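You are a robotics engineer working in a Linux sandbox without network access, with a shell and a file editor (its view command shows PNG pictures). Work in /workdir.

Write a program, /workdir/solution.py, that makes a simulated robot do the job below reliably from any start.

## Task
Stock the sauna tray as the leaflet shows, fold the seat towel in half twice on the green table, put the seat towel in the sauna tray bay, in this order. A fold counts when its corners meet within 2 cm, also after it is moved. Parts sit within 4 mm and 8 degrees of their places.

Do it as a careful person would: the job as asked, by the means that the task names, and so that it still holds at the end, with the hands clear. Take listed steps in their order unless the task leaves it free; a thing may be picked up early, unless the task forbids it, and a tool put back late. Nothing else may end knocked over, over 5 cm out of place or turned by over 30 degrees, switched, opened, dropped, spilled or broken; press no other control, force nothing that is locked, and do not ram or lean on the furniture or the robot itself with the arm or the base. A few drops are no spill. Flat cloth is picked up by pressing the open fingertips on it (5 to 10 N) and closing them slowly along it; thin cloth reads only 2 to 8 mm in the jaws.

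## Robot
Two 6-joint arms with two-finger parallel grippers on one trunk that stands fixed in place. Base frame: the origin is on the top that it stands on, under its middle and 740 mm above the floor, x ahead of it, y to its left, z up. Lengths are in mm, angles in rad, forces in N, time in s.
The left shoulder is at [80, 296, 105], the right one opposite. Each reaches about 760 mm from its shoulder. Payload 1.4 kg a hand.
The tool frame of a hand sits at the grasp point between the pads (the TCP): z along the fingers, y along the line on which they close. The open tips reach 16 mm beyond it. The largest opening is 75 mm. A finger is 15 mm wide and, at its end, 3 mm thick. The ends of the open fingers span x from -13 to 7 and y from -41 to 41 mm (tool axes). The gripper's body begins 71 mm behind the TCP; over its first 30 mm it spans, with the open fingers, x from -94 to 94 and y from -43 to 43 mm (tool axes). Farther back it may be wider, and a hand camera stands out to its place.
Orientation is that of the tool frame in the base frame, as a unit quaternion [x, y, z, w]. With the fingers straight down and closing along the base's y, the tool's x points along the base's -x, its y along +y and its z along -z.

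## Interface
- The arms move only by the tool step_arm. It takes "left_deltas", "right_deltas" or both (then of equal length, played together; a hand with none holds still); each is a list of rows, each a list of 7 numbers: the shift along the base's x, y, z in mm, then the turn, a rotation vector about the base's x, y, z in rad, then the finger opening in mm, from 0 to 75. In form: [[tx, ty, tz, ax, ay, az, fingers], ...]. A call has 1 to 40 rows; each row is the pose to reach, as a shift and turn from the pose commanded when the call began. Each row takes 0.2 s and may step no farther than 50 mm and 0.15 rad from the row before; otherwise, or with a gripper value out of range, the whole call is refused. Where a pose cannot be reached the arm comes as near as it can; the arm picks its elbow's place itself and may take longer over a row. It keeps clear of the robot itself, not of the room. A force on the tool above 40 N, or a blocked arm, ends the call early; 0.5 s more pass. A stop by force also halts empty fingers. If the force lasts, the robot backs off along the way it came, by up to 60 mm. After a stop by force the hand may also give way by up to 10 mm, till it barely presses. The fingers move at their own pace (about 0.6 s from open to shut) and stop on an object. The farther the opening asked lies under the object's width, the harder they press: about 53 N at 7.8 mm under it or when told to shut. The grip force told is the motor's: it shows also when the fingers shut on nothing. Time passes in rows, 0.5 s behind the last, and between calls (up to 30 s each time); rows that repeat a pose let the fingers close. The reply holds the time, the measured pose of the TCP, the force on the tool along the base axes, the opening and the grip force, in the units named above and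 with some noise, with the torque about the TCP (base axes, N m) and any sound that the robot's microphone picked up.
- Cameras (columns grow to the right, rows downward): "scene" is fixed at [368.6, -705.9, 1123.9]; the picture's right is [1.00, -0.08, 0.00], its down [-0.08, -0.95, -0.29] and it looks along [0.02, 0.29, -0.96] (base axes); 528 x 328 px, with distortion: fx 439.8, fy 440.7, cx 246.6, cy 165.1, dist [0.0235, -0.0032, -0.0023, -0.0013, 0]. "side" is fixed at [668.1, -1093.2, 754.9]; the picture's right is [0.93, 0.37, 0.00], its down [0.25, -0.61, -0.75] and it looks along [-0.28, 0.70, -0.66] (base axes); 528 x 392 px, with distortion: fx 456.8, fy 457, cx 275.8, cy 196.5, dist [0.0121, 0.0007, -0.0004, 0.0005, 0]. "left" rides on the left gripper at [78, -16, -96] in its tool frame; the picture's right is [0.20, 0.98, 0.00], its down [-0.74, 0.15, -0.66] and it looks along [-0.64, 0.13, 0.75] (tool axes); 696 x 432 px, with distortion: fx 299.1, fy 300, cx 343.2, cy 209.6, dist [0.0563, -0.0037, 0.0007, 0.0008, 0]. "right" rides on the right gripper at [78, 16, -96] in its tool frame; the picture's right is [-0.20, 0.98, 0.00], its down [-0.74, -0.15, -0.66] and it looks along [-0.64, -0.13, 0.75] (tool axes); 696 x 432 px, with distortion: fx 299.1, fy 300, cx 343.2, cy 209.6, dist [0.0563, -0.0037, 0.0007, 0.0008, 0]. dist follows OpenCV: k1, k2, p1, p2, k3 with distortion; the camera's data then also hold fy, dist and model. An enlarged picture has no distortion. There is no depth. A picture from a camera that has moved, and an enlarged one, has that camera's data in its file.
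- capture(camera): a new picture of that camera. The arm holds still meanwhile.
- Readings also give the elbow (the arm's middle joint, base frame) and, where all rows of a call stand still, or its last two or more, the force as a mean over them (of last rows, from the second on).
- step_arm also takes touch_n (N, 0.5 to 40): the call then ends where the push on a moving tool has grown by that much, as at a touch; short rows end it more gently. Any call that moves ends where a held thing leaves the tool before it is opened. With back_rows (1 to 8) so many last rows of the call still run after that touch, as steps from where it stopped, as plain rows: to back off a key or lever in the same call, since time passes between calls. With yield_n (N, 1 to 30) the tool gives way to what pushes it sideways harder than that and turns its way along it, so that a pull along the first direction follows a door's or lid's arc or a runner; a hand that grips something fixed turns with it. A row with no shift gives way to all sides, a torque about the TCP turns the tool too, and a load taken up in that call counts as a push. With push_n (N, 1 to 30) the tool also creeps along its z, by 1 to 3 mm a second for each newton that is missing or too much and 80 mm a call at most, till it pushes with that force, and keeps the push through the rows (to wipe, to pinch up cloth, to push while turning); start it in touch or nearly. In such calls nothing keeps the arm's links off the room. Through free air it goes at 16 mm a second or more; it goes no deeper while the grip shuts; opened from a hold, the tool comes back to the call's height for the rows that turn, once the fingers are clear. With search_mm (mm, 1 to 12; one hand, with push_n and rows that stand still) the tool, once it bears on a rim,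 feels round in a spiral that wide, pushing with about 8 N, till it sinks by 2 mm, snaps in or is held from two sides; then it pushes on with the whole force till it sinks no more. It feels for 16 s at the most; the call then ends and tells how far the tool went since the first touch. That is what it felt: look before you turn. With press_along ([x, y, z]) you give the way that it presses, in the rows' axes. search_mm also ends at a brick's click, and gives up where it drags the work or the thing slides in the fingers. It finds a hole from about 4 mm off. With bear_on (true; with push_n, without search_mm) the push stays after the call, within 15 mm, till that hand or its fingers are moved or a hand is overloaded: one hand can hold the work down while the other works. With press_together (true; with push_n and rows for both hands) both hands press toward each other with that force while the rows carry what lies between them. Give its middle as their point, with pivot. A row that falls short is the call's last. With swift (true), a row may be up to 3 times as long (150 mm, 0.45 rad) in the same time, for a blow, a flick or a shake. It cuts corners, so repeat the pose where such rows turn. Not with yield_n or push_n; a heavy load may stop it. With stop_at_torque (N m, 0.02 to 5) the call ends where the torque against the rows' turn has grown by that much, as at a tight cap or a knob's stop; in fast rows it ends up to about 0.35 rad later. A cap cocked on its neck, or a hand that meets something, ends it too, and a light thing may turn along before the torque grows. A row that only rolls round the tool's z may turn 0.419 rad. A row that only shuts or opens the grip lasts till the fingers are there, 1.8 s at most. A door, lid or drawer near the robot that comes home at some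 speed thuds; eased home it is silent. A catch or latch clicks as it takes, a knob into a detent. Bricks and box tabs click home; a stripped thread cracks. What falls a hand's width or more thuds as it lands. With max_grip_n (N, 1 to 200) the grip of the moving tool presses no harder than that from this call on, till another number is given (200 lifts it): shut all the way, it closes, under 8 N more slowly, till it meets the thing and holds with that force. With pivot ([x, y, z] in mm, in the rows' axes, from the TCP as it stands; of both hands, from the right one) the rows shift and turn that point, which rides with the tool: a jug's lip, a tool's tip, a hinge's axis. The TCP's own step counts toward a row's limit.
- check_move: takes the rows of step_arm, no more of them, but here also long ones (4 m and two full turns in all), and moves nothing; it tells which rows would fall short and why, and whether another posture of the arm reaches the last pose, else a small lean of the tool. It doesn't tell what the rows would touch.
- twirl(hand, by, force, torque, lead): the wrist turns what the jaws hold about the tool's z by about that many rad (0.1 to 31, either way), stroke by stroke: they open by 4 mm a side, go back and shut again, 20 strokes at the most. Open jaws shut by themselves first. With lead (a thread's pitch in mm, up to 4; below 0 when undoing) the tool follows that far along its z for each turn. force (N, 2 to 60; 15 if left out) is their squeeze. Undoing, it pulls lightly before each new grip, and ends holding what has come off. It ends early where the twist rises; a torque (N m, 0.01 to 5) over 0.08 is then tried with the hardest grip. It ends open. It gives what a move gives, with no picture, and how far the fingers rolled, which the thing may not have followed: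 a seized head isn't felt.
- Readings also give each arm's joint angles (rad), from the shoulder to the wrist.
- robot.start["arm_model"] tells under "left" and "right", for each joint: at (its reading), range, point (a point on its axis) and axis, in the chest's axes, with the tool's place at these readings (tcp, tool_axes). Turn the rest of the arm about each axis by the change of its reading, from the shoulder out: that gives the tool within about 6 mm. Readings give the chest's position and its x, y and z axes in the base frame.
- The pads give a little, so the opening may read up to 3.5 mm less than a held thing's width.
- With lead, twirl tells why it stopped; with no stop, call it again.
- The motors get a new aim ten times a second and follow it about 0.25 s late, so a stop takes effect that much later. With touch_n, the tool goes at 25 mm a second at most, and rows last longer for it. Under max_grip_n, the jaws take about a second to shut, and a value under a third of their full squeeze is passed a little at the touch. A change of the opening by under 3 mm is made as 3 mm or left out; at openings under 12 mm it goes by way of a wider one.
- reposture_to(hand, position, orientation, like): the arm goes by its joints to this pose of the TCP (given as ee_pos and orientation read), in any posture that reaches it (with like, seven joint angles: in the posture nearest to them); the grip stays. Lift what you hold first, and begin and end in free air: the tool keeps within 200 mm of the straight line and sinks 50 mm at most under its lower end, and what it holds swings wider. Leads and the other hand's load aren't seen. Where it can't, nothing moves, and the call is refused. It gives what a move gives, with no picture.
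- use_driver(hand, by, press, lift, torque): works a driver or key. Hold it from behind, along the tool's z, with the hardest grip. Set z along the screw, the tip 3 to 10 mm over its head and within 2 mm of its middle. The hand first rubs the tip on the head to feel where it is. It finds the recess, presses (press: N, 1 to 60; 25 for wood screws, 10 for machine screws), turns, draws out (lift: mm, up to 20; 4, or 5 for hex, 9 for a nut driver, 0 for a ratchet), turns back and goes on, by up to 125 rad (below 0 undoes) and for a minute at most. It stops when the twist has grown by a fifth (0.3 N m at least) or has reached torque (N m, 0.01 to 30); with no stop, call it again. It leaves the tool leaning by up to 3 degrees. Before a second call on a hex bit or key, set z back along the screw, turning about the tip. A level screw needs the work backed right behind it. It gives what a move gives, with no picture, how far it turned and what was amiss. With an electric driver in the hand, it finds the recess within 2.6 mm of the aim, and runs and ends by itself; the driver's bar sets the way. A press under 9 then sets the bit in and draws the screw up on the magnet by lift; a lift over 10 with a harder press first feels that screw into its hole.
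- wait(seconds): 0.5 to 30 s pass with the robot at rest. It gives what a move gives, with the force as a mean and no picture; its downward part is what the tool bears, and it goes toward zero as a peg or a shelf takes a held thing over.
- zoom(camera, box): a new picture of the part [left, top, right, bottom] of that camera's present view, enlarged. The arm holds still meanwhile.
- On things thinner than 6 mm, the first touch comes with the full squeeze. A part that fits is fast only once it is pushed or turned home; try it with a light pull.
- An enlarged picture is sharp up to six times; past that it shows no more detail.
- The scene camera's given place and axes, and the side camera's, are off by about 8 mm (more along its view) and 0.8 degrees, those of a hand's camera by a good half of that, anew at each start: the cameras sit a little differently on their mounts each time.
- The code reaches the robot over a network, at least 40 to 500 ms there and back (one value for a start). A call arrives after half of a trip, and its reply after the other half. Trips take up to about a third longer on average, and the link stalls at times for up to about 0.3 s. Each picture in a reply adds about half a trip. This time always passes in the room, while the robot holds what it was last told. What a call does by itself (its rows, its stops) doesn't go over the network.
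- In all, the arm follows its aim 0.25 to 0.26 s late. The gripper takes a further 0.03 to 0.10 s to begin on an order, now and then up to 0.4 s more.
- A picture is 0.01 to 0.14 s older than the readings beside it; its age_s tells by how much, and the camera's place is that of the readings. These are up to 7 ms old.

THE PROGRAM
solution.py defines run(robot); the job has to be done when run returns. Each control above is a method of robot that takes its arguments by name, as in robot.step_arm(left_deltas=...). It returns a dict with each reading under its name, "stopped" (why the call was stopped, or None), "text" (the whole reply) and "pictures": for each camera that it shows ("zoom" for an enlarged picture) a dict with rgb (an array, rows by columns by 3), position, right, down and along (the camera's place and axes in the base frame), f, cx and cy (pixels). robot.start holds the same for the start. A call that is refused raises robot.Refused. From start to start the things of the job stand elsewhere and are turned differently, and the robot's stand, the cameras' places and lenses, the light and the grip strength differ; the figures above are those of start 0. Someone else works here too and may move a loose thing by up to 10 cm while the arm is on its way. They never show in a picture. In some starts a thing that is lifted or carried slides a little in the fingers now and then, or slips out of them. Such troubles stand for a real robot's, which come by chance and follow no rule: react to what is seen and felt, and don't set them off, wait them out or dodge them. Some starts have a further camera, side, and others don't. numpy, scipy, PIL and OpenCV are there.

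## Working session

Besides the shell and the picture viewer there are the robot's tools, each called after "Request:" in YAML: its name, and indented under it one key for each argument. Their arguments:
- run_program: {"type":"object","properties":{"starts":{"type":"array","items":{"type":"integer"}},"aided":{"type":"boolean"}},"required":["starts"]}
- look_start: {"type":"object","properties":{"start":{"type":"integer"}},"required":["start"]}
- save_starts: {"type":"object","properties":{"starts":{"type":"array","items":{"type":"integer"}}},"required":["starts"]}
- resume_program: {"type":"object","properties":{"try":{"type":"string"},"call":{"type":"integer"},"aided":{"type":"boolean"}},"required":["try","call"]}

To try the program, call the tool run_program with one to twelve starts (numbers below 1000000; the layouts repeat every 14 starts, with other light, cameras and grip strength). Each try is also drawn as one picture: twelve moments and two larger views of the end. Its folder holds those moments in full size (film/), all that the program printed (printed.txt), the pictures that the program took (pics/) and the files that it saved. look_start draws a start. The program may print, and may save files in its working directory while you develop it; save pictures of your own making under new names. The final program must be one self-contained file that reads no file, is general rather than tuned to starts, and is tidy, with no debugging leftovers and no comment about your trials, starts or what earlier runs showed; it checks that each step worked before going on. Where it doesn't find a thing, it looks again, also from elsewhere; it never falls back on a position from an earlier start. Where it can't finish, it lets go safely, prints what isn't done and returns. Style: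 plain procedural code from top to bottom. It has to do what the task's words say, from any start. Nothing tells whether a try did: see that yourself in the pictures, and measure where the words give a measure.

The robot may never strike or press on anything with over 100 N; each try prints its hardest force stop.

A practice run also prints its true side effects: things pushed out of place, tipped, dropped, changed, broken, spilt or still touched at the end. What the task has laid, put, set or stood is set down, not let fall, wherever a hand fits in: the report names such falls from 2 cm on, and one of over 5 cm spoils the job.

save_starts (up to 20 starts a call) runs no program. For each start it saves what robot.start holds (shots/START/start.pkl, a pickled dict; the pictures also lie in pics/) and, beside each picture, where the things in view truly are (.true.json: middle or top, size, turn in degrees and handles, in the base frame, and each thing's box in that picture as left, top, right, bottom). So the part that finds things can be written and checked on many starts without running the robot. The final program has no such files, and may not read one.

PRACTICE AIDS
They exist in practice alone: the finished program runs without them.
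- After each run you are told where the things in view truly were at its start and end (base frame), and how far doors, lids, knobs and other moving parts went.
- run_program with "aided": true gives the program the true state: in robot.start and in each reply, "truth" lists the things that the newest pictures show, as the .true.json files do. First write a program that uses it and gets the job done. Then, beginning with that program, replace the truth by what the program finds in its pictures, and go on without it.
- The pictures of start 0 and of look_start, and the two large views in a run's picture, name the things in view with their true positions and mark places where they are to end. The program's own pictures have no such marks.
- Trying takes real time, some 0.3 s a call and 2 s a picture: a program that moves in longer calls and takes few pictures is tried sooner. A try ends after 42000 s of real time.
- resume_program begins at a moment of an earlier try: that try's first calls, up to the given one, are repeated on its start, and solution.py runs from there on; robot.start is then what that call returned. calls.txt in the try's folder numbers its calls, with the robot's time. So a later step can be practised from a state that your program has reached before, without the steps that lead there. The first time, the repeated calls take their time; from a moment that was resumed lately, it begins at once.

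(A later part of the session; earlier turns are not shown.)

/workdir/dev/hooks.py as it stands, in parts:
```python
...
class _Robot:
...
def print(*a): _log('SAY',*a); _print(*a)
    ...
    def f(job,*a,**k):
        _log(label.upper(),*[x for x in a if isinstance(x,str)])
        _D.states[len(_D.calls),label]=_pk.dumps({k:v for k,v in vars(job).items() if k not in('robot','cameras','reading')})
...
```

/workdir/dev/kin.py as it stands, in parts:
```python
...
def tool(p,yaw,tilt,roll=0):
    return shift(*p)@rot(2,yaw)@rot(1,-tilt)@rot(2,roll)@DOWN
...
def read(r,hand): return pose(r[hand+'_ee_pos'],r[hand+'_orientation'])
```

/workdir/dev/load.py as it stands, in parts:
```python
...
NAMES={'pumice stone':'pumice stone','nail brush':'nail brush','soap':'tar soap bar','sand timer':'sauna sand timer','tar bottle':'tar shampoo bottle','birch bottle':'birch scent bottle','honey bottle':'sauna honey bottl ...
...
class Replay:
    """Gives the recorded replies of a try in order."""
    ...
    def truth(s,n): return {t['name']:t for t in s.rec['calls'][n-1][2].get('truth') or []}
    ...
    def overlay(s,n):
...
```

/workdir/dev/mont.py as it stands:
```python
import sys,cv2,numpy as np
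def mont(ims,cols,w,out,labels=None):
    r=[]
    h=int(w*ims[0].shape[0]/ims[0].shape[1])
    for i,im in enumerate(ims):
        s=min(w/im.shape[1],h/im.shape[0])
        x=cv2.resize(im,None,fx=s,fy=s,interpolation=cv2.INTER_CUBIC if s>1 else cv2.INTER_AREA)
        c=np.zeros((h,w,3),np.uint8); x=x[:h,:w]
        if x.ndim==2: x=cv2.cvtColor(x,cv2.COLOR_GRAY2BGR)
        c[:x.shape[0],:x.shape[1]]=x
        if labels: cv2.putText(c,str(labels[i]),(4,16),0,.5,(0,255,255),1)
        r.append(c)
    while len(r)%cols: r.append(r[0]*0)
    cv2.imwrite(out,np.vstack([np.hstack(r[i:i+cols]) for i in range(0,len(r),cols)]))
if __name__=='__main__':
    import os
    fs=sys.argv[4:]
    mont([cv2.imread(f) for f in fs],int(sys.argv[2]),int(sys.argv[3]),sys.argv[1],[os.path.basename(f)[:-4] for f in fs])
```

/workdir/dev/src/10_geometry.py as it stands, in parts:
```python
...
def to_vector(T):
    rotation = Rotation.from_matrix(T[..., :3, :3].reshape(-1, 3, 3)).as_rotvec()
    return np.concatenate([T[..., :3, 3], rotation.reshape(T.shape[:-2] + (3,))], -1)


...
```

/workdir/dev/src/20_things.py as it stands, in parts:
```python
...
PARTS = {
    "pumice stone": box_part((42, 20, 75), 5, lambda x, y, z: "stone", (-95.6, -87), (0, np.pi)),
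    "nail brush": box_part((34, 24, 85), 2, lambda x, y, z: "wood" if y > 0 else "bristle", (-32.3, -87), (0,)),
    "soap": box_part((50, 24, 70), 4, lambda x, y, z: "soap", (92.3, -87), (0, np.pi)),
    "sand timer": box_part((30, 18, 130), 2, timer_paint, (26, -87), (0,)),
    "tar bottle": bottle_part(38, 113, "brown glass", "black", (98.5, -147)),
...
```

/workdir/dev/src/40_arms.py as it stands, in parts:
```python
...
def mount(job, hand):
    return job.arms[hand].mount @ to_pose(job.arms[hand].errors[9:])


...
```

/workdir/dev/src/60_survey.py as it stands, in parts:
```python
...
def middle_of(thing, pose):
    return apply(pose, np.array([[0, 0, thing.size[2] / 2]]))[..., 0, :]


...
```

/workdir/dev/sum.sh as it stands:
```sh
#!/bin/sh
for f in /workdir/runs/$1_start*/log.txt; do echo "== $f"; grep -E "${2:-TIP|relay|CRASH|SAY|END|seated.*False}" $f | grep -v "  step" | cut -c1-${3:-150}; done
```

Request:
run_program:
  starts: [2,6,9]
  aided: true

```text
start 2: the program ran to its end; ended at 485 s after 276 calls; force stops 0; side effects: none; picture: runs/018_start2/film.png
truly, at the start (base frame, mm): tar shampoo bottle middle [453.0, -198.0, 57.0], turned -25.0 degrees; lotion bottle middle [154.0, -330.0, 52.0], turned 131.0 degrees; birch scent bottle middle [250.0, -316.0, 49.0], turned -47.0 degrees; sauna honey bottle middle [179.0, -428.0, 40.0], turned -138.0 degrees; tar soap bar middle [300.0, -375.0, 35.0], turned 103.0 degrees; sauna sand timer middle [482.0, -267.0, 9.0], turned -44.0 degrees; nail brush middle [354.0, -253.0, 43.0], turned -136.0 degrees; pumice stone middle [242.0, -461.0, 38.0], turned 78.0 degrees; seat towel middle [217.0, -139.0, 21.0], its own corners [[182.0, -137.0, 3.0], [99.0, -172.0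, 3.0], [236.0, -263.0, 3.0], [270.0, 8.0, 3.0]], 29% lying open; green table top [375.0, -191.0, 0.0], turned -45.0 degrees; sauna tray bay top [541.0, -463.0, 5.0], turned -45.0 degrees; sauna tray middle [502.0, -502.0, 15.0], turned -45.0 degrees
truly, at the end (base frame, mm): tar shampoo bottle middle [466.0, -676.0, 63.0], turned -70.0 degrees; lotion bottle middle [331.0, -537.0, 58.0], turned 26.0 degrees; birch scent bottle middle [421.0, -631.0, 55.0], turned 147.0 degrees; sauna honey bottle middle [377.0, -584.0, 46.0], turned 116.0 degrees; tar soap bar middle [504.0, -629.0, 41.0], turned 135.0 degrees; sauna sand timer middle [487.0, -519.0, 15.0], turned 30.0 degrees; nail brush middle [419.0, -541.0, 49.0], turned -45.0 degrees; pumice stone middle [373.0, -495.0, 44.0], turned 135.0 degrees; seat towel middle [217.0, -139.0, 21.0], its own corners [[182.0, -137.0, 3.0], [99.0, -172.0, 3.0], [236.0, -263.0, 3.0], [270.0, 8.0, 3.0]], 29% lying open; green table top [375.0, -191.0, 0.0], turned -45.0 degrees; sauna tray bay top [541.0, -463.0, 5.0], turned -45.0 degrees; sauna tray middle [502.0, -502.0, 15.0], turned -45.0 degrees
276 t484 END cpu 41 8

start 6: the program ran to its end; ended at 1107 s after 1531 calls; force stops 0; side effects: none; picture: runs/018_start6/film.png
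truly, at the start (base frame, mm): tar shampoo bottle middle [371.0, -255.0, 57.0], turned -62.0 degrees; lotion bottle middle [395.0, -372.0, 52.0], turned 45.0 degrees; birch scent bottle middle [248.0, -354.0, 49.0], turned -20.0 degrees; sauna honey bottle middle [198.0, -441.0, 40.0], turned 47.0 degrees; tar soap bar middle [298.0, -384.0, 35.0], turned 28.0 degrees; sauna sand timer middle [476.0, -253.0, 9.0], turned -35.0 degrees; nail brush middle [330.0, -333.0, 43.0], turned -30.0 degrees; pumice stone middle [159.0, -283.0, 38.0], turned -147.0 degrees; seat towel middle [230.0, -108.0, 20.0], its own corners [[192.0, -101.0, 3.0], [103.0, -118.0, 4.0], [221.0, -235.0, 4.0], [339.0, 27.0, 3.0]], 32% lying open; green table top [375.0, -191.0, 0.0], turned -45.0 degrees; sauna tray bay top [541.0, -463.0, 5.0], turned -45.0 degrees; sauna tray middle [502.0, -502.0, 15.0], turned -45.0 degrees; leaflet middle [778.0, -270.0, 133.0], turned -44.0 degrees
truly, at the end (base frame, mm): tar shampoo bottle middle [371.0, -255.0, 57.0], turned -62.0 degrees; lotion bottle middle [395.0, -372.0, 52.0], turned 45.0 degrees; birch scent bottle middle [248.0, -354.0, 49.0], turned -20.0 degrees; sauna honey bottle middle [198.0, -441.0, 40.0], turned 47.0 degrees; tar soap bar middle [298.0, -384.0, 35.0], turned 28.0 degrees; sauna sand timer middle [476.0, -253.0, 9.0], turned -35.0 degrees; nail brush middle [418.0, -541.0, 49.0], turned -47.0 degrees; pumice stone middle [374.0, -496.0, 44.0], turned 135.0 degrees; seat towel middle [230.0, -108.0, 20.0], its own corners [[192.0, -101.0, 3.0], [103.0, -118.0, 4.0], [221.0, -235.0, 4.0], [339.0, 27.0, 3.0]], 32% lying open; green table top [375.0, -191.0, 0.0], turned -45.0 degrees; sauna tray bay top [541.0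, -463.0, 5.0], turned -45.0 degrees; sauna tray middle [502.0, -502.0, 15.0], turned -45.0 degrees
Trying again: the right hand can't reach along its way.
Trying again: the right hand can't reach along its way.
Trying again: the fingers missed the pumice stone.
Trying again: the nail brush slipped out of the fingers.
Trying again: the nail brush is not to be seen.
Trying again: the nail brush is not to be seen.
Trying again: the nail brush is not to be seen.
Trying again: the nail brush is not to be seen.
Trying again: the nail brush is not to be seen.
Trying again: the nail brush is not to be seen.
Trying again: the nail brush is not to be seen.
Trying again: the nail brush is not to be seen.
Trying again: the nail brush is not to be seen.
Trying again: the nail brush is not to be seen.
Trying again: the nail brush is not to be seen.
<run_path>.Trouble: the nail brush could not be stocked
1531 t1103 END cpu 486 1

start 9: the program ran to its end; ended at 848 s after 436 calls; force stops 0; side effects: none; picture: runs/018_start9/film.png
truly, at the start (base frame, mm): tar shampoo bottle middle [397.0, -239.0, 57.0], turned 113.0 degrees; lotion bottle middle [373.0, -379.0, 52.0], turned -59.0 degrees; birch scent bottle middle [272.0, -360.0, 49.0], turned -129.0 degrees; sauna honey bottle middle [160.0, -397.0, 40.0], turned -115.0 degrees; tar soap bar middle [319.0, -405.0, 35.0], turned -28.0 degrees; sauna sand timer middle [459.0, -298.0, 9.0], turned -41.0 degrees; nail brush middle [357.0, -283.0, 43.0], turned -65.0 degrees; pumice stone middle [205.0, -317.0, 38.0], turned 137.0 degrees; seat towel middle [283.0, -120.0, 21.0], its own corners [[249.0, -109.0, 3.0], [158.0, -122.0, 5.0], [261.0, -235.0, 5.0], [357.0, 1.0, 3.0]], 28% lying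 open; green table top [375.0, -191.0, 0.0], turned -45.0 degrees; sauna tray bay top [541.0, -463.0, 5.0], turned -45.0 degrees; sauna tray middle [502.0, -502.0, 15.0], turned -45.0 degrees; leaflet middle [726.0, -247.0, 133.0], turned -36.0 degrees
truly, at the end (base frame, mm): tar shampoo bottle middle [467.0, -676.0, 63.0], turned 83.0 degrees; lotion bottle middle [330.0, -536.0, 58.0], turned -90.0 degrees; birch scent bottle middle [420.0, -629.0, 55.0], turned 5.0 degrees; sauna honey bottle middle [378.0, -585.0, 46.0], turned -161.0 degrees; tar soap bar middle [506.0, -627.0, 41.0], turned -45.0 degrees; sauna sand timer middle [459.0, -580.0, 71.0], turned -45.0 degrees; nail brush middle [417.0, -540.0, 49.0], turned -45.0 degrees; pumice stone middle [374.0, -495.0, 44.0], turned 135.0 degrees; seat towel middle [283.0, -120.0, 21.0], its own corners [[249.0, -109.0, 3.0], [158.0, -122.0, 5.0], [261.0, -235.0, 5.0], [357.0, 1.0, 3.0]], 28% lying open; green table top [375.0, -191.0, 0.0], turned -45.0 degrees; sauna tray bay top [542.0, -463.0, 5.0], turned -45.0 degrees; sauna tray middle [502.0, -502.0, 15.0], turned -45.0 degrees
Trying again: the right hand can't reach along its way.
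Trying again: the tray is no longer where it was.
Trying again: the honey bottle does not go into its pocket.
436 t848 END cpu 84 8
```

```bash
cd /workdir; dev/sum.sh 018 "TIP|relay|CRASH|SAY|END|seated.*False" 130
```

```text
== /workdir/runs/018_start2/log.txt
67 t95 TIP pumice stone -1.0 -1.0 depth 24.2 dz 1.2 6 5 -1 F-1*|2 1 5 F-1|2 1 12 F-0|3 0 22 F4*
90 t142 TIP nail brush -1.0 -1.0 depth -0.3 dz 1.1 4 5 -12 F-1|3 6 -3 F0*|-1 -0 -2 F8|-3 2 -3 F1*
99 t157 TIP nail brush -1.0 1.0 depth 23.4 dz -0.4 3 -2 -4 F-0*|2 -0 6 F-1|1 1 11 F-0|2 2 20 F-1*
121 t195 TIP soap -1.0 -1.0 depth 23.2 dz 1.7 8 3 -3 F-0*|1 -1 4 F-1|1 -0 9 F0|1 -1 20 F4*
126 t203 PLAN sand timer relay 3 t132 h58 w30
141 t235 PLAN sand timer relay 7 t72 h74 w30
173 t300 TIP sand timer -1.0 -1.0 depth 1.4 dz -0.4 3 4 -11 F0|12 6 -4 F0*|-2 -0 -0 F7|-1 -1 -1 F1*
182 t316 TIP sand timer -1.0 -1.0 depth 29.7 dz 0.0 4 5 4 F0|4 0 10 F-1|1 -1 18 F-0|2 -0 27 F-1*
205 t358 TIP tar bottle -0.7 -0.7 depth 28.7 dz -0.2 6 2 1 F-0|4 -2 8 F-2|5 -2 16 F-1|5 -4 25 F-0*
229 t403 TIP birch bottle 0.7 -0.7 depth 21.9 dz 3.4 0 2 3 F-1|-0 1 9 F0|-0 2 17 F-1*|-1 2 18 F-1*
250 t441 TIP honey bottle 0.7 -0.7 depth 30.2 dz -0.1 -2 3 3 F-1|2 -0 9 F-2|1 0 16 F-0|1 -1 27 F-1*
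273 t481 TIP lotion bottle 0.7 -0.7 depth 26.6 dz -0.1 -3 2 3 F0|-1 1 10 F-1|-1 0 16 F-1|-1 -0 23 F1*
276 t484 END cpu 41 8
== /workdir/runs/018_start6/log.txt
52 t61 PLAN pumice stone relay 4 t-11 h59 w42
65 t82 SAY Trying again: the right hand can't reach along its way.
90 t108 SAY Trying again: the right hand can't reach along its way.
121 t156 SAY Trying again: the fingers missed the pumice stone.
156 t179 PLAN pumice stone relay 11 t-65 h35 w20
171 t206 PLAN pumice stone relay 11 t-41 h51 w20
204 t264 TIP pumice stone 1.0 1.0 depth 22.3 dz -1.0 -6 -3 -2 F-1*|0 1 7 F-1|-0 1 13 F1|0 1 22 F-0*
222 t290 TIP nail brush -1.0 1.0 depth 39.7 dz 0.0 2 0 9 F0*|0 1 12 F-1|-1 -0 19 F0|-0 -0 40 F-1*
223 t292 SAY Trying again: the nail brush slipped out of the fingers.
343 t363 SAY Trying again: the nail brush is not to be seen.
462 t436 SAY Trying again: the nail brush is not to be seen.
581 t511 SAY Trying again: the nail brush is not to be seen.
700 t587 SAY Trying again: the nail brush is not to be seen.
819 t663 SAY Trying again: the nail brush is not to be seen.
938 t733 SAY Trying again: the nail brush is not to be seen.
1057 t811 SAY Trying again: the nail brush is not to be seen.
1175 t889 SAY Trying again: the nail brush is not to be seen.
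1293 t968 SAY Trying again: the nail brush is not to be seen.
1412 t1037 SAY Trying again: the nail brush is not to be seen.
1531 t1103 SAY Trying again: the nail brush is not to be seen.
1531 t1103 CRASH <run_path>.Trouble: the nail brush could not be stocked < 1528, in stock < 1546, in run < 1633, in run < Tracebac
1531 t1103 END cpu 486 1
== /workdir/runs/018_start9/log.txt
67 t108 TIP pumice stone 1.0 1.0 depth 24.0 dz 0.6 -6 -6 -0 F-1*|0 -1 8 F-1|0 -1 15 F-0|0 -0 23 F-1*
72 t115 PLAN nail brush relay 13 t42 h53 w34
97 t162 SAY Trying again: the right hand can't reach along its way.
134 t228 TIP nail brush -1.0 -1.0 depth 22.6 dz 2.0 3 5 -1 F1*|1 1 5 F-1|-0 2 11 F1|-1 1 21 F1*
156 t268 TIP soap -1.0 1.0 depth 22.9 dz 2.2 4 -6 -2 F-1*|2 -2 4 F-2|3 -2 12 F-1|2 -1 20 F1*
161 t275 PLAN sand timer relay 6 t90 h82 w30
175 t304 PLAN sand timer relay 9 t60 h66 w30
209 t377 TIP sand timer -1.0 1.0 depth 22.6 dz 0.7 8 -7 -2 F-1*|4 -2 4 F-1|3 -2 10 F0|3 -1 20 F-1*
224 t403 SAY Trying again: the tray is no longer where it was.
261 t490 TIP tar bottle -0.7 -0.7 depth 6.3 dz -0.0 3 -1 -13 F-0|7 -2 3 F-0|3 -5 2 F4|4 -4 2 F-1*
270 t508 TIP tar bottle -1.0 0.0 depth 3.1 dz 2.8 6 -5 -15 F0|6 -4 -1 F0*|2 -4 -1 F-1|1 -4 -0 F-2*
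279 t526 TIP tar bottle -0.7 -0.7 depth 24.0 dz 3.0 7 -4 -0 F-0|6 -4 1 F-1|6 -5 9 F1|8 -5 20 F0*
303 t578 TIP birch bottle 0.7 -0.7 depth 22.8 dz 0.4 -4 3 -2 F-0*|1 -2 5 F-1|1 -1 11 F-1|0 -2 20 F-1*
327 t623 TIP honey bottle 0.7 -0.7 depth 8.5 dz -2.5 5 -2 8 F10|5 -2 7 F2*|5 -3 6 F2*|5 -2 6 F0*
337 t640 TIP honey bottle 1.0 0.0 depth 16.6 dz -0.0 9 1 14 F3|9 1 14 F0*|10 1 14 F0*|10 1 15 F-2*
345 t655 TIP honey bottle -0.0 -1.0 depth 6.2 dz -0.0 0 3 -12 F-1|-0 6 2 F4|-3 -1 5 F8|-3 -1 4 F0*
355 t673 TIP honey bottle 0.7 0.7 depth 8.0 dz -0.0 3 -1 7 F11|4 -1 6 F2*|3 -1 6 F-1*|3 -2 6 F-1*
357 t675 SAY Trying again: the honey bottle does not go into its pocket.
395 t771 TIP honey bottle 0.7 -0.7 depth 7.5 dz 0.4 1 -3 8 F9|1 -3 7 F2*|0 -3 6 F3*|1 -4 6 F-1*
403 t786 TIP honey bottle -0.0 -1.0 depth 6.3 dz 0.2 0 5 -13 F-1|-3 4 2 F-1*|-3 -3 5 F5|-3 -3 5 F2*
411 t801 TIP honey bottle 1.0 0.0 depth 23.1 dz 0.1 -3 2 -13 F-1|-3 -0 5 F-0|5 0 14 F-0|5 -0 21 F-0
433 t844 TIP lotion bottle -0.7 -0.7 depth 28.7 dz 0.1 5 2 7 F-2|2 1 14 F-1|3 2 19 F-0|2 2 28 F-0*
436 t848 END cpu 84 8
```

```bash
cd /workdir; awk '$1>=160 && $1<=186' runs/018_start2/log.txt | cut -c1-165; python - <<'EOF'
exec(open('/workdir/dev/load.py').read())
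R=Replay('018_start2');ns=[n for n in sorted(R.looks) if 160<=n<=192];print(ns)
mont([R.overlay(n) for n in ns[:8]],4,400,'/workdir/tmp/m.png',ns[:8])
EOF
```

```text
160 t275   step r 2 d -3.2 -10.8 -12.7 at 481 -432 114 F 2 -0 1 gap 34.0 0.0  
161 t276   step r 5 d -3.8 -24.6 -29.6 at 478 -457 85 F 2 0 2 gap 34.0 0.0  
162 t277   step r 1 d -1.2 -0.1 -1.5 at 476 -456 83 F 1 0 0 gap 34.0 0.0  
163 t279   step r 3 d 0.0 0.0 0.0 at 478 -456 85 F -2 0 -0 gap 17.3 56.2 {'max_grip_n': 55} 
164 t280   step r 4 d 0.1 -0.0 38.0 at 476 -457 121 F -2 0 -1 gap 17.0 56.4  
165 t280   locate 165 right sand timer col -0.09 share 0.61 moved 1.7 0.3 -1.5 | 0.1 -3.1 0.2 err 0.3 0.4 -0.4
165 t280   held 165 sand timer moved 0.4 0.2 -0.4 | -0.1 0.0 -0.0 err 0.1 -0.8 1.3
165 t280 INSERT
166 t286   step r 17 d -18.7 -125.7 16.4 at 459 -584 140 F 0 -0 1 gap 17.0 55.8  
167 t286   held 167 sand timer moved 0.0 0.2 -0.1 | -0.0 0.0 -0.0 err 1.5 -0.6 2.3
167 t286  tray -0.5 -1.9 1.5 foot 1.6 0.4 30.2 tilt -0.0 0.1 0.4
168 t291   step r 20 d -13.5 -0.9 -24.3 at 443 -585 112 F 0 0 -1 gap 17.0 56.4 {'touch_n': 7} 
169 t291   locate 169 right sand timer col 0.26 share 0.18 moved -20.5 -1.2 -1.4 | -0.2 12.4 0.0 err -3.0 3.8 -0.6
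169 t291   held 169 sand timer moved -0.3 0.1 0.3 | 0.0 -0.0 -0.0 err 1.9 -0.5 3.3
169 t291  tray 1.4 -0.9 2.0 foot 0.7 1.8 3.4 tilt 9.6 -7.5 0.1
170 t293   step r 1 d 2.3 0.1 6.2 at 445 -584 117 F 1 -0 0 gap 17.0 56.2  
171 t295   step r 7 d 1.1 -1.1 -18.1 at 450 -587 109 F -1 -0 0 gap 17.0 55.6 {'touch_n': 7} stopped in row 7 (right hand): the force on the tool changed by as much a
172 t298   step r 12 d 6.5 2.8 -5.5 at 454 -583 109 F -2 1 7 gap 17.0 55.9 {'touch_n': 22} 
173 t300   step r 4 d -0.0 0.0 -7.0 at 455 -584 109 F -2 2 1 gap 17.0 55.5 {'touch_n': 7} stopped in row 4 (right hand): the force on the tool changed by as much as 
173 t300 TIP sand timer -1.0 -1.0 depth 1.4 dz -0.4 3 4 -11 F0|12 6 -4 F0*|-2 -0 -0 F7|-1 -1 -1 F1*
174 t301   step r 2 d 0.0 -0.0 12.0 at 455 -582 120 F -1 1 -1 gap 17.0 55.6  
175 t301   locate 175 right sand timer col 0.26 share 0.32 moved -0.6 0.8 -7.8 | 0.3 1.3 -0.1 err 4.1 0.4 -5.8
175 t301   held 175 sand timer moved 17.2 0.5 24.5 | -0.1 -0.0 0.1 err 3.8 0.8 -27.9
176 t305   step r 15 d -17.7 -3.5 24.9 at 434 -585 142 F 1 -0 0 gap 17.0 55.9 {'touch_n': 7} 
177 t305   locate 177 right sand timer col 0.28 share 0.55 moved -6.8 -0.3 0.5 | 0.0 3.6 -0.0 err 6.7 1.5 -26.5
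177 t305   held 177 sand timer moved -0.0 -0.3 -0.4 | 0.0 3.6 0.0 err 6.7 1.5 -26.5
177 t305  tray 0.6 -0.1 1.7 foot -7.9 0.6 3.4 tilt 9.4 -3.7 0.1
178 t307   step r 2 d 3.8 -0.1 5.5 at 438 -584 146 F 1 -0 1 gap 17.0 56.3  
179 t309   step r 7 d -0.2 -0.4 -18.0 at 438 -584 131 F 0 0 0 gap 17.0 56.2 {'touch_n': 7} 
180 t313   step r 12 d 17.2 0.6 -4.6 at 458 -586 127 F -2 1 -1 gap 17.0 56.3 {'touch_n': 22} 
181 t314   step r 4 d -0.0 0.0 -7.0 at 456 -585 120 F -0 1 -0 gap 17.0 56.5 {'touch_n': 7} 
182 t316   step r 10 d -0.1 0.1 -32.0 at 456 -585 111 F -2 1 -1 gap 17.0 55.9 {'touch_n': 7} stopped in row 6 (right hand): the force on the tool changed by as much 
182 t316 TIP sand timer -1.0 -1.0 depth 29.7 dz 0.0 4 5 4 F0|4 0 10 F-1|1 -1 18 F-0|2 -0 27 F-1*
182 t316 LET_GO
183 t318   step r 2 d 0.0 0.0 0.0 at 457 -586 110 F -1 2 -1 gap 30.0 0.0  
184 t319   step r 5 d -24.8 25.5 41.9 at 434 -562 152 F 1 -0 0 gap 30.0 0.0  
185 t319 seated sand timer True
185 t319 STOCK tar bottle
185 t319 LOOK_OVER tar bottle
186 t323   step r 12 d -27.9 317.7 27.8 at 402 -241 179 F 2 0 1 gap 30.0 0.1  
[165, 167, 169, 175, 177, 185, 187, 189]
```

View /workdir/tmp/m.png

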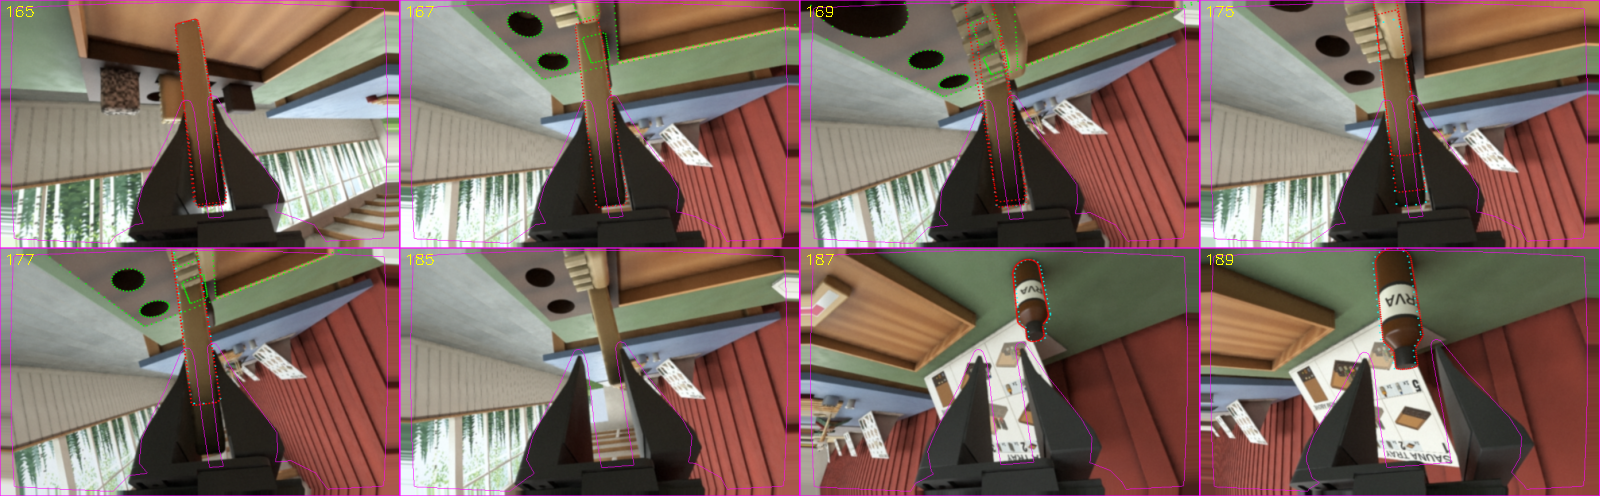

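```bash
cd /workdir; grep -E "held|tray [-0-9]|SAY|PLAN" runs/018_start9/log.txt | awk '$1>=213 && $1<=345' | cut -c1-125; python - <<'EOF'
exec(open('/workdir/dev/load.py').read())
R=Replay('018_start9');ns=[n for n in sorted(R.looks) if 220<=n<=226 or 250<=n<=260 or 314<=n<=330];print(ns)
mont([R.overlay(n) for n in ns[-12:]],4,400,'/workdir/tmp/m.png',ns[-12:])
EOF
grep -B7 "SAY" runs/018_start6/log.txt | head -34 | cut -c1-140;  grep -B4 -m1 "SAY" runs/018_start9/log.txt | cut -c1-140
```

```text
214 t384 PLAN tar bottle pocket 14 t36 h73 w38
222 t397   held 222 tar bottle moved -0.6 -0.0 0.1 | 0.0 -0.0 -0.0 err 3.1 3.8 -3.0
224 t403   held 224 tar bottle moved -0.1 -0.0 0.1 | 0.0 0.0 -0.0 err 0.7 4.1 4.9
224 t403 SAY Trying again: the tray is no longer where it was.
227 t421   held 227 tar bottle moved -0.0 -0.0 0.0 | 0.0 0.0 -0.0 err 4.9 3.9 -2.2
242 t452 PLAN tar bottle pocket 14 t36 h73 w38
251 t466   held 251 tar bottle moved 0.0 -0.2 3.8 | 0.1 -2.5 -0.1 err 7.3 3.5 -5.4
254 t474   held 254 tar bottle moved 0.1 -0.0 0.1 | 0.0 0.0 -0.0 err 1.5 3.5 1.0
254 t474  tray 1.7 0.3 2.9 foot 0.6 -1.5 13.5 tilt -0.2 0.3 15.4
257 t481   held 257 tar bottle moved -0.0 0.0 0.0 | 0.0 0.0 -0.0 err 1.8 -0.9 1.5
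257 t481  tray -0.3 -5.0 3.0 foot -0.3 6.8 5.6 tilt 9.3 -6.3 15.3
263 t492   held 263 tar bottle moved 0.7 -0.0 0.2 | 0.1 0.1 -0.1 err 2.6 1.9 -1.8
266 t500   held 266 tar bottle moved -0.0 0.0 0.1 | 0.0 0.0 -0.1 err 1.5 -1.4 -0.2
266 t500  tray -0.3 -4.5 2.4 foot 1.5 5.6 3.8 tilt 1.6 -10.6 15.4
272 t510   held 272 tar bottle moved 1.7 0.0 0.3 | 0.0 0.2 -0.0 err 2.0 1.2 0.6
274 t515   held 274 tar bottle moved 0.6 0.0 0.6 | 0.0 0.1 -0.0 err -0.0 -0.7 -0.1
274 t515  tray -0.6 -5.5 2.3 foot -2.6 4.4 0.6 tilt 8.4 -5.1 15.4
284 t534 PLAN birch bottle pocket 13 t-23 h58 w29
292 t549   held 292 birch bottle moved -0.0 0.2 -0.5 | 0.0 0.1 0.0 err -2.0 3.7 -0.4
296 t561   held 296 birch bottle moved 0.2 0.0 -0.4 | -0.0 0.1 0.0 err -1.1 0.8 4.0
296 t561  tray -1.2 -6.7 2.1 foot -2.7 2.9 26.7 tilt 0.3 0.3 -119.9
298 t567   held 298 birch bottle moved 0.1 0.0 -0.1 | -0.0 0.0 -0.0 err -1.4 -0.1 3.6
298 t567  tray -0.4 -0.0 1.6 foot 4.2 3.3 5.0 tilt 13.1 -2.4 -119.8
308 t586 PLAN honey bottle pocket 7 t-5 h48 w41
317 t599   held 317 honey bottle moved -1.2 -0.2 -0.4 | 0.1 -0.0 0.0 err 1.9 4.5 -1.4
319 t604   held 319 honey bottle moved -0.5 -0.0 0.2 | 0.0 -0.1 0.0 err -1.7 2.6 0.4
319 t604  tray 0.8 1.5 1.1 foot -2.7 -4.1 28.6 tilt -0.2 -0.1 -104.9
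321 t610   held 321 honey bottle moved 2.2 -0.1 1.0 | 0.0 -16.7 0.0 err -3.4 -0.5 -0.2
321 t610  tray -1.3 -3.3 1.5 foot -1.7 -7.2 6.4 tilt -2.9 -12.6 -106.2
329 t624   held 329 honey bottle moved 0.2 0.0 -0.2 | 0.0 -0.2 0.0 err -1.0 2.2 0.3
331 t628   held 331 honey bottle moved -0.0 0.0 0.0 | 0.0 -0.0 0.0 err -2.1 0.2 -0.6
331 t628  tray -1.8 -2.6 0.7 foot 1.3 4.6 8.2 tilt 9.9 7.2 -104.6
339 t642   held 339 honey bottle moved -0.0 -0.0 0.0 | 0.0 -0.0 0.0 err -1.7 1.4 -0.1
341 t646   held 341 honey bottle moved -0.0 -0.0 -0.0 | -0.0 -0.0 -0.0 err -0.7 1.8 0.0
341 t646  tray -0.3 0.1 1.4 foot 0.9 -0.6 8.8 tilt 7.8 -10.0 -104.5
[222, 224, 251, 254, 257, 317, 319, 321, 329]
61 t74   held 61 pumice stone moved -0.2 -0.1 -0.1 | 0.1 0.0 0.1 err 0.5 -0.5 0.1
61 t74 SET_DOWN
62 t78   step r 17 d 124.3 -182.0 -14.5 at 287 -469 112 F -1 1 -1 gap 40.6 58.4  
63 t78   held 63 pumice stone moved -0.2 0.0 -0.1 | 0.1 0.1 0.1 err 1.2 0.5 0.0
64 t81   step r 13 d -0.8 -0.6 -42.5 at 286 -469 90 F -1 0 -1 gap 40.6 57.7 {'touch_n': 7} stopped in row 10 (right hand): the force on the 
64 t81 LET_GO
65 t82   step r 2 d 0.0 0.0 0.0 at 286 -470 89 F 0 -1 1 gap 57.8 0.0  
65 t82 SAY Trying again: the right hand can't reach along its way.
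--
88 t104   locate 88 right pumice stone col 0.75 share 0.68 moved 2.1 -0.0 -3.6 | -0.0 -5.3 0.0 err 1.8 -0.5 -3.7
88 t104   held 88 pumice stone moved 3.3 -0.0 3.9 | 0.0 -5.3 -0.0 err 1.8 -0.5 -3.7
88 t104 INSERT
89 t108   step r 16 d 91.7 -34.1 9.5 at 376 -500 107 F -0 0 -0 gap 19.2 57.9  
90 t108   locate 90 right pumice stone col 0.26 share 0.64 moved 29.0 -0.3 -6.2 | -0.1 -24.3 -0.0 err 11.0 -9.9 -13.0
90 t108   held 90 pumice stone moved -4.2 -0.2 10.0 | -0.0 -24.3 -0.0 err 11.0 -9.9 -13.0
90 t108  tray -1.5 0.9 1.2 foot 31.6 -0.4 7.3 tilt 0.0 -25.1 -0.2
90 t108 SAY Trying again: the right hand can't reach along its way.
--
116 t149   locate 116 right pumice stone col 0.73 share 0.44 moved 3.2 5.4 0.2 | 0.1 -0.0 1.6 err 0.9 -15.4 13.4
117 t150   step r 2 d -7.2 0.6 -16.0 at 256 -271 99 F 0 -0 1 gap 36.1 0.1  
118 t151   step r 4 d 2.1 1.2 -39.2 at 258 -270 61 F 1 -1 1 gap 36.1 0.1  
119 t153   step r 3 d 0.0 0.0 0.0 at 257 -269 60 F 0 0 1 gap 0.0 43.5 {'max_grip_n': 55} 
119 t153 LET_GO
120 t154   step r 2 d 0.0 0.0 0.0 at 257 -269 60 F 1 0 0 gap 36.0 0.0  
121 t156   step r 5 d -0.5 -0.4 55.0 at 257 -269 114 F 0 0 -1 gap 36.0 0.0  
121 t156 SAY Trying again: the fingers missed the pumice stone.
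--
218 t281  tray 1.1 1.9 0.2 foot 2.3 0.1 -9.9 tilt 0.6 -0.5 -0.5
219 t281   step r 14 d 2.7 21.2 17.0 at 420 -541 140 F 1 -1 0 gap 0.0 44.3 {'touch_n': 7} stopped in row 1 (right hand): the held thing left
220 t285   step r 13 d -0.4 2.1 -3.6 at 420 -539 138 F -2 2 -1 gap 0.0 44.6 {'touch_n': 22} 
221 t287   step r 6 d 0.0 -0.0 -7.0 at 418 -539 129 F 1 -1 0 gap 0.0 44.6 {'touch_n': 7} 
222 t290   step r 11 d 0.1 -0.1 -32.0 at 419 -538 109 F -2 2 -1 gap 0.0 43.8 {'touch_n': 7} stopped in row 10 (right hand): the force on the
222 t290 TIP nail brush -1.0 1.0 depth 39.7 dz 0.0 2 0 9 F0*|0 1 12 F-1|-1 -0 19 F0|-0 -0 40 F-1*
223 t292   step r 10 d -0.2 0.1 51.7 at 420 -538 162 F -2 1 -1 gap 0.0 43.9  
96 t162   step r 14 d 107.4 -262.4 24.0 at 422 -538 124 F -0 -0 1 gap 23.1 49.8  
97 t162   locate 97 right nail brush col 0.60 share 0.67 moved 13.1 0.1 -7.0 | 0.1 -17.4 -0.0 err 2.8 2.6 -7.0
97 t162   held 97 nail brush moved 6.8 -0.0 8.9 | -0.0 -17.4 0.0 err 2.8 2.6 -7.0
97 t162  tray 1.2 0.2 1.6 foot 16.3 -3.3 23.6 tilt 0.1 -17.9 -0.3
97 t162 SAY Trying again: the right hand can't reach along its way.
```

View /workdir/tmp/m.png

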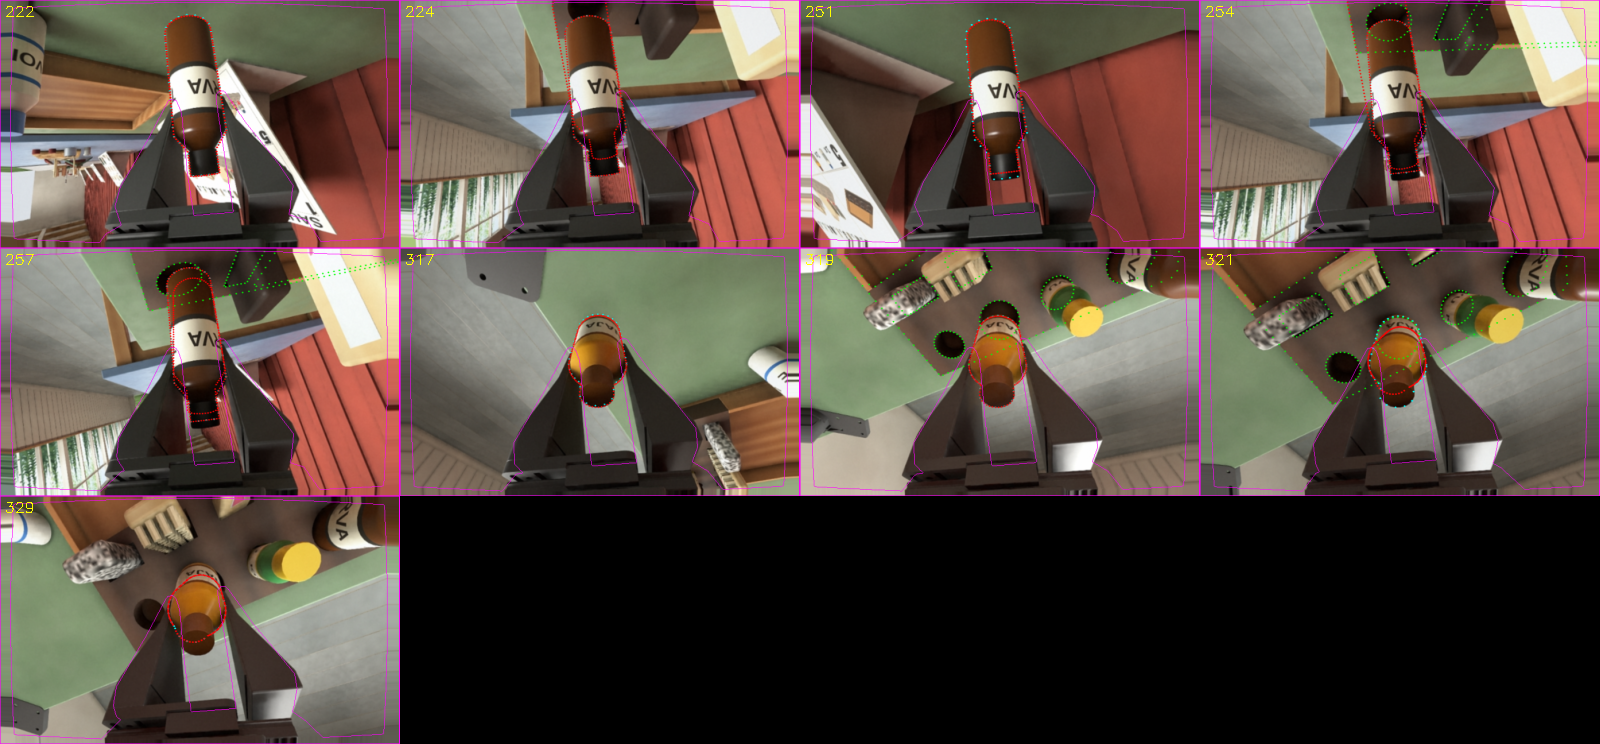

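```bash
cd /workdir; cat > dev/held_data.py <<'EOF'
exec(open('/workdir/dev/load.py').read())
def held_cases(runs):
    for folder in runs:
        R=Replay(folder); log=open(R.folder+'/log.txt').read().split('\n'); first=None; 
        for l in log:
            w=l.split()
            if len(w)>2 and w[2]=='TAKE': first='new'
            if len(w)>3 and w[2]=='held':
                n=int(w[3]); e=[e for e in R.rec['events'] if e[0]=='locate' and e[1]==n and e[4] is None][0]; name=e[2]
                job=R.job(n); tool=R.looks[n][3]@inv(mount(job,'right'))
                if first=='new': first=inv(tool)@e[3]; k=0
                k+=1; t=R.truth(n).get(NAMES[name])
                if t: yield SimpleNamespace(R=R,n=n,name=name,job=job,tool=tool,first=first,before=inv(tool)@e[3],after=inv(tool)@e[5].pose,t=t,k=k,folder=folder)
RUNS=[f.split('/')[-2] for f in sorted(glob.glob('/workdir/runs/01[678]_*/rec.pkl'))]
if __name__=='__main__':
  last=None
  for c in held_cases(RUNS):
    part=PARTS[c.name]; P=c.tool@c.first; A=c.tool@c.after
    d=np.array(c.t['centre'])-middle_of(part,P); tilt=np.degrees(np.arccos(P[2,2])); ta=np.degrees(np.arccos(A[2,2]))
    cur=np.r_[d[2],c.t['tilt']-tilt]
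    if c.k==1: last=np.zeros(2)
    jump=abs(cur-last); last=cur
    dv=to_vector(c.after@inv(c.before))
    if jump[0]>6 or jump[1]>4.5 or norm(dv[:3])>5 or norm(dv[3:])>0.06: print(c.folder[1:3],c.folder[-1],c.n,c.name[:5],c.k,'true-first',np.round(d),'tilt true %.0f first %.0f est %.0f'%(c.t['tilt'],tilt,ta),'est-first',np.round(middle_of(part,A)-middle_of(part,P)))
EOF
python dev/held_data.py
```

```text
Traceback (most recent call last):
  File "/workdir/dev/held_data.py", line 17, in <module>
    for c in held_cases(RUNS):
             ~~~~~~~~~~^^^^^^
  File "/workdir/dev/held_data.py", line 11, in held_cases
    if first=='new': first=inv(tool)@e[3]; k=0
       ^^^^^^^^^^^^
ValueError: The truth value of an array with more than one element is ambiguous. Use a.any() or a.all()
```

```bash
cd /workdir; sed -i "s/if first=='new'/if isinstance(first,str)/" dev/held_data.py; python dev/held_data.py
```

```text
16 0 82 nail  1 true-first [-2. -0. -0.] tilt true 1 first 0 est 5 est-first [-1.  0. -1.]
16 0 123 soap 3 true-first [-4.  0. -2.] tilt true 10 first 11 est 15 est-first [-0. -0. -1.]
16 0 159 sand  1 true-first [  6.  -2. -14.] tilt true 90 first 87 est 84 est-first [ 7. -3. -8.]
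16 0 161 sand  2 true-first [ -5.   4. -16.] tilt true 7 first 3 est 5 est-first [-6.  3. -7.]
16 4 137 sand  1 true-first [-1.  5. -2.] tilt true 89 first 89 est 84 est-first [ 1. -0.  3.]
16 4 140 sand  2 true-first [-0.  0. -3.] tilt true 6 first 5 est 3 est-first [-2. -4.  2.]
16 4 307 lotio 4 true-first [-1.  4. -2.] tilt true 12 first 12 est 12 est-first [-1.  0.  1.]
17 1 71 pumic 1 true-first [-0. -5. -2.] tilt true 1 first 0 est 6 est-first [ 1. -5.  6.]
17 3 103 soap 1 true-first [ -0.  -3. -32.] tilt true 1 first 0 est 0 est-first [  0.  -0. -12.]
17 3 106 soap 2 true-first [  6.   2. -39.] tilt true 1 first 1 est 1 est-first [  0.   1. -36.]
17 3 187 sand  2 true-first [ 15.  -2. -45.] tilt true 4 first 0 est 0 est-first [  2.  -0. -29.]
17 3 201 sand  1 true-first [ 2.  5. -2.] tilt true 2 first 1 est 7 est-first [-3. -3. -2.]
18 2 175 sand  4 true-first [-3. -0. -2.] tilt true 1 first 1 est 1 est-first [  1.   1. -30.]
18 2 177 sand  5 true-first [-2.  1. -3.] tilt true 12 first 12 est 10 est-first [  5.   3. -29.]
18 6 88 pumic 1 true-first [-3. -0. -0.] tilt true 0 first 0 est 5 est-first [-1. -1. -4.]
18 6 90 pumic 2 true-first [-3.  1. -0.] tilt true 5 first 5 est 25 est-first [  8.  -9. -13.]
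18 6 163 pumic 1 true-first [-0.  0.  3.] tilt true 86 first 90 est 86 est-first [ 1. -2.  2.]
18 6 199 pumic 3 true-first [-3. -0.  0.] tilt true 10 first 11 est 11 est-first [ 1. -1.  1.]
18 6 218 nail  2 true-first [ -1.  -2. -54.] tilt true 6 first 1 est 1 est-first [  0.  -1. -42.]
18 9 97 nail  2 true-first [-2. -3. -2.] tilt true 1 first 1 est 18 est-first [ 1. -0. -9.]
18 9 100 nail  3 true-first [-0. -6. -0.] tilt true 17 first 17 est 6 est-first [-3.  2. -6.]
18 9 149 soap 2 true-first [-1. -8. -4.] tilt true 1 first 0 est 0 est-first [-1.  0.  0.]
18 9 224 tar b 2 true-first [-0. -5. -5.] tilt true 1 first 0 est 0 est-first [ 1. -0.  0.]
18 9 227 tar b 3 true-first [-4. -4.  2.] tilt true 1 first 0 est 0 est-first [1. 0. 0.]
18 9 254 tar b 2 true-first [ 1. -5. -4.] tilt true 3 first 2 est 0 est-first [ 2. -2. -3.]
18 9 321 honey 3 true-first [ 2.  0. -1.] tilt true 11 first 11 est 11 est-first [-2. -0. -1.]
18 9 387 honey 2 true-first [ 1. -2. -2.] tilt true 0 first 0 est 1 est-first [-2. -1. -5.]
18 9 389 honey 3 true-first [ 1. -1. -1.] tilt true 11 first 10 est 7 est-first [-3. -1. -4.]
18 9 424 lotio 1 true-first [-2. -3. -0.] tilt true 0 first 0 est 1 est-first [ 2. -1. -5.]
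```

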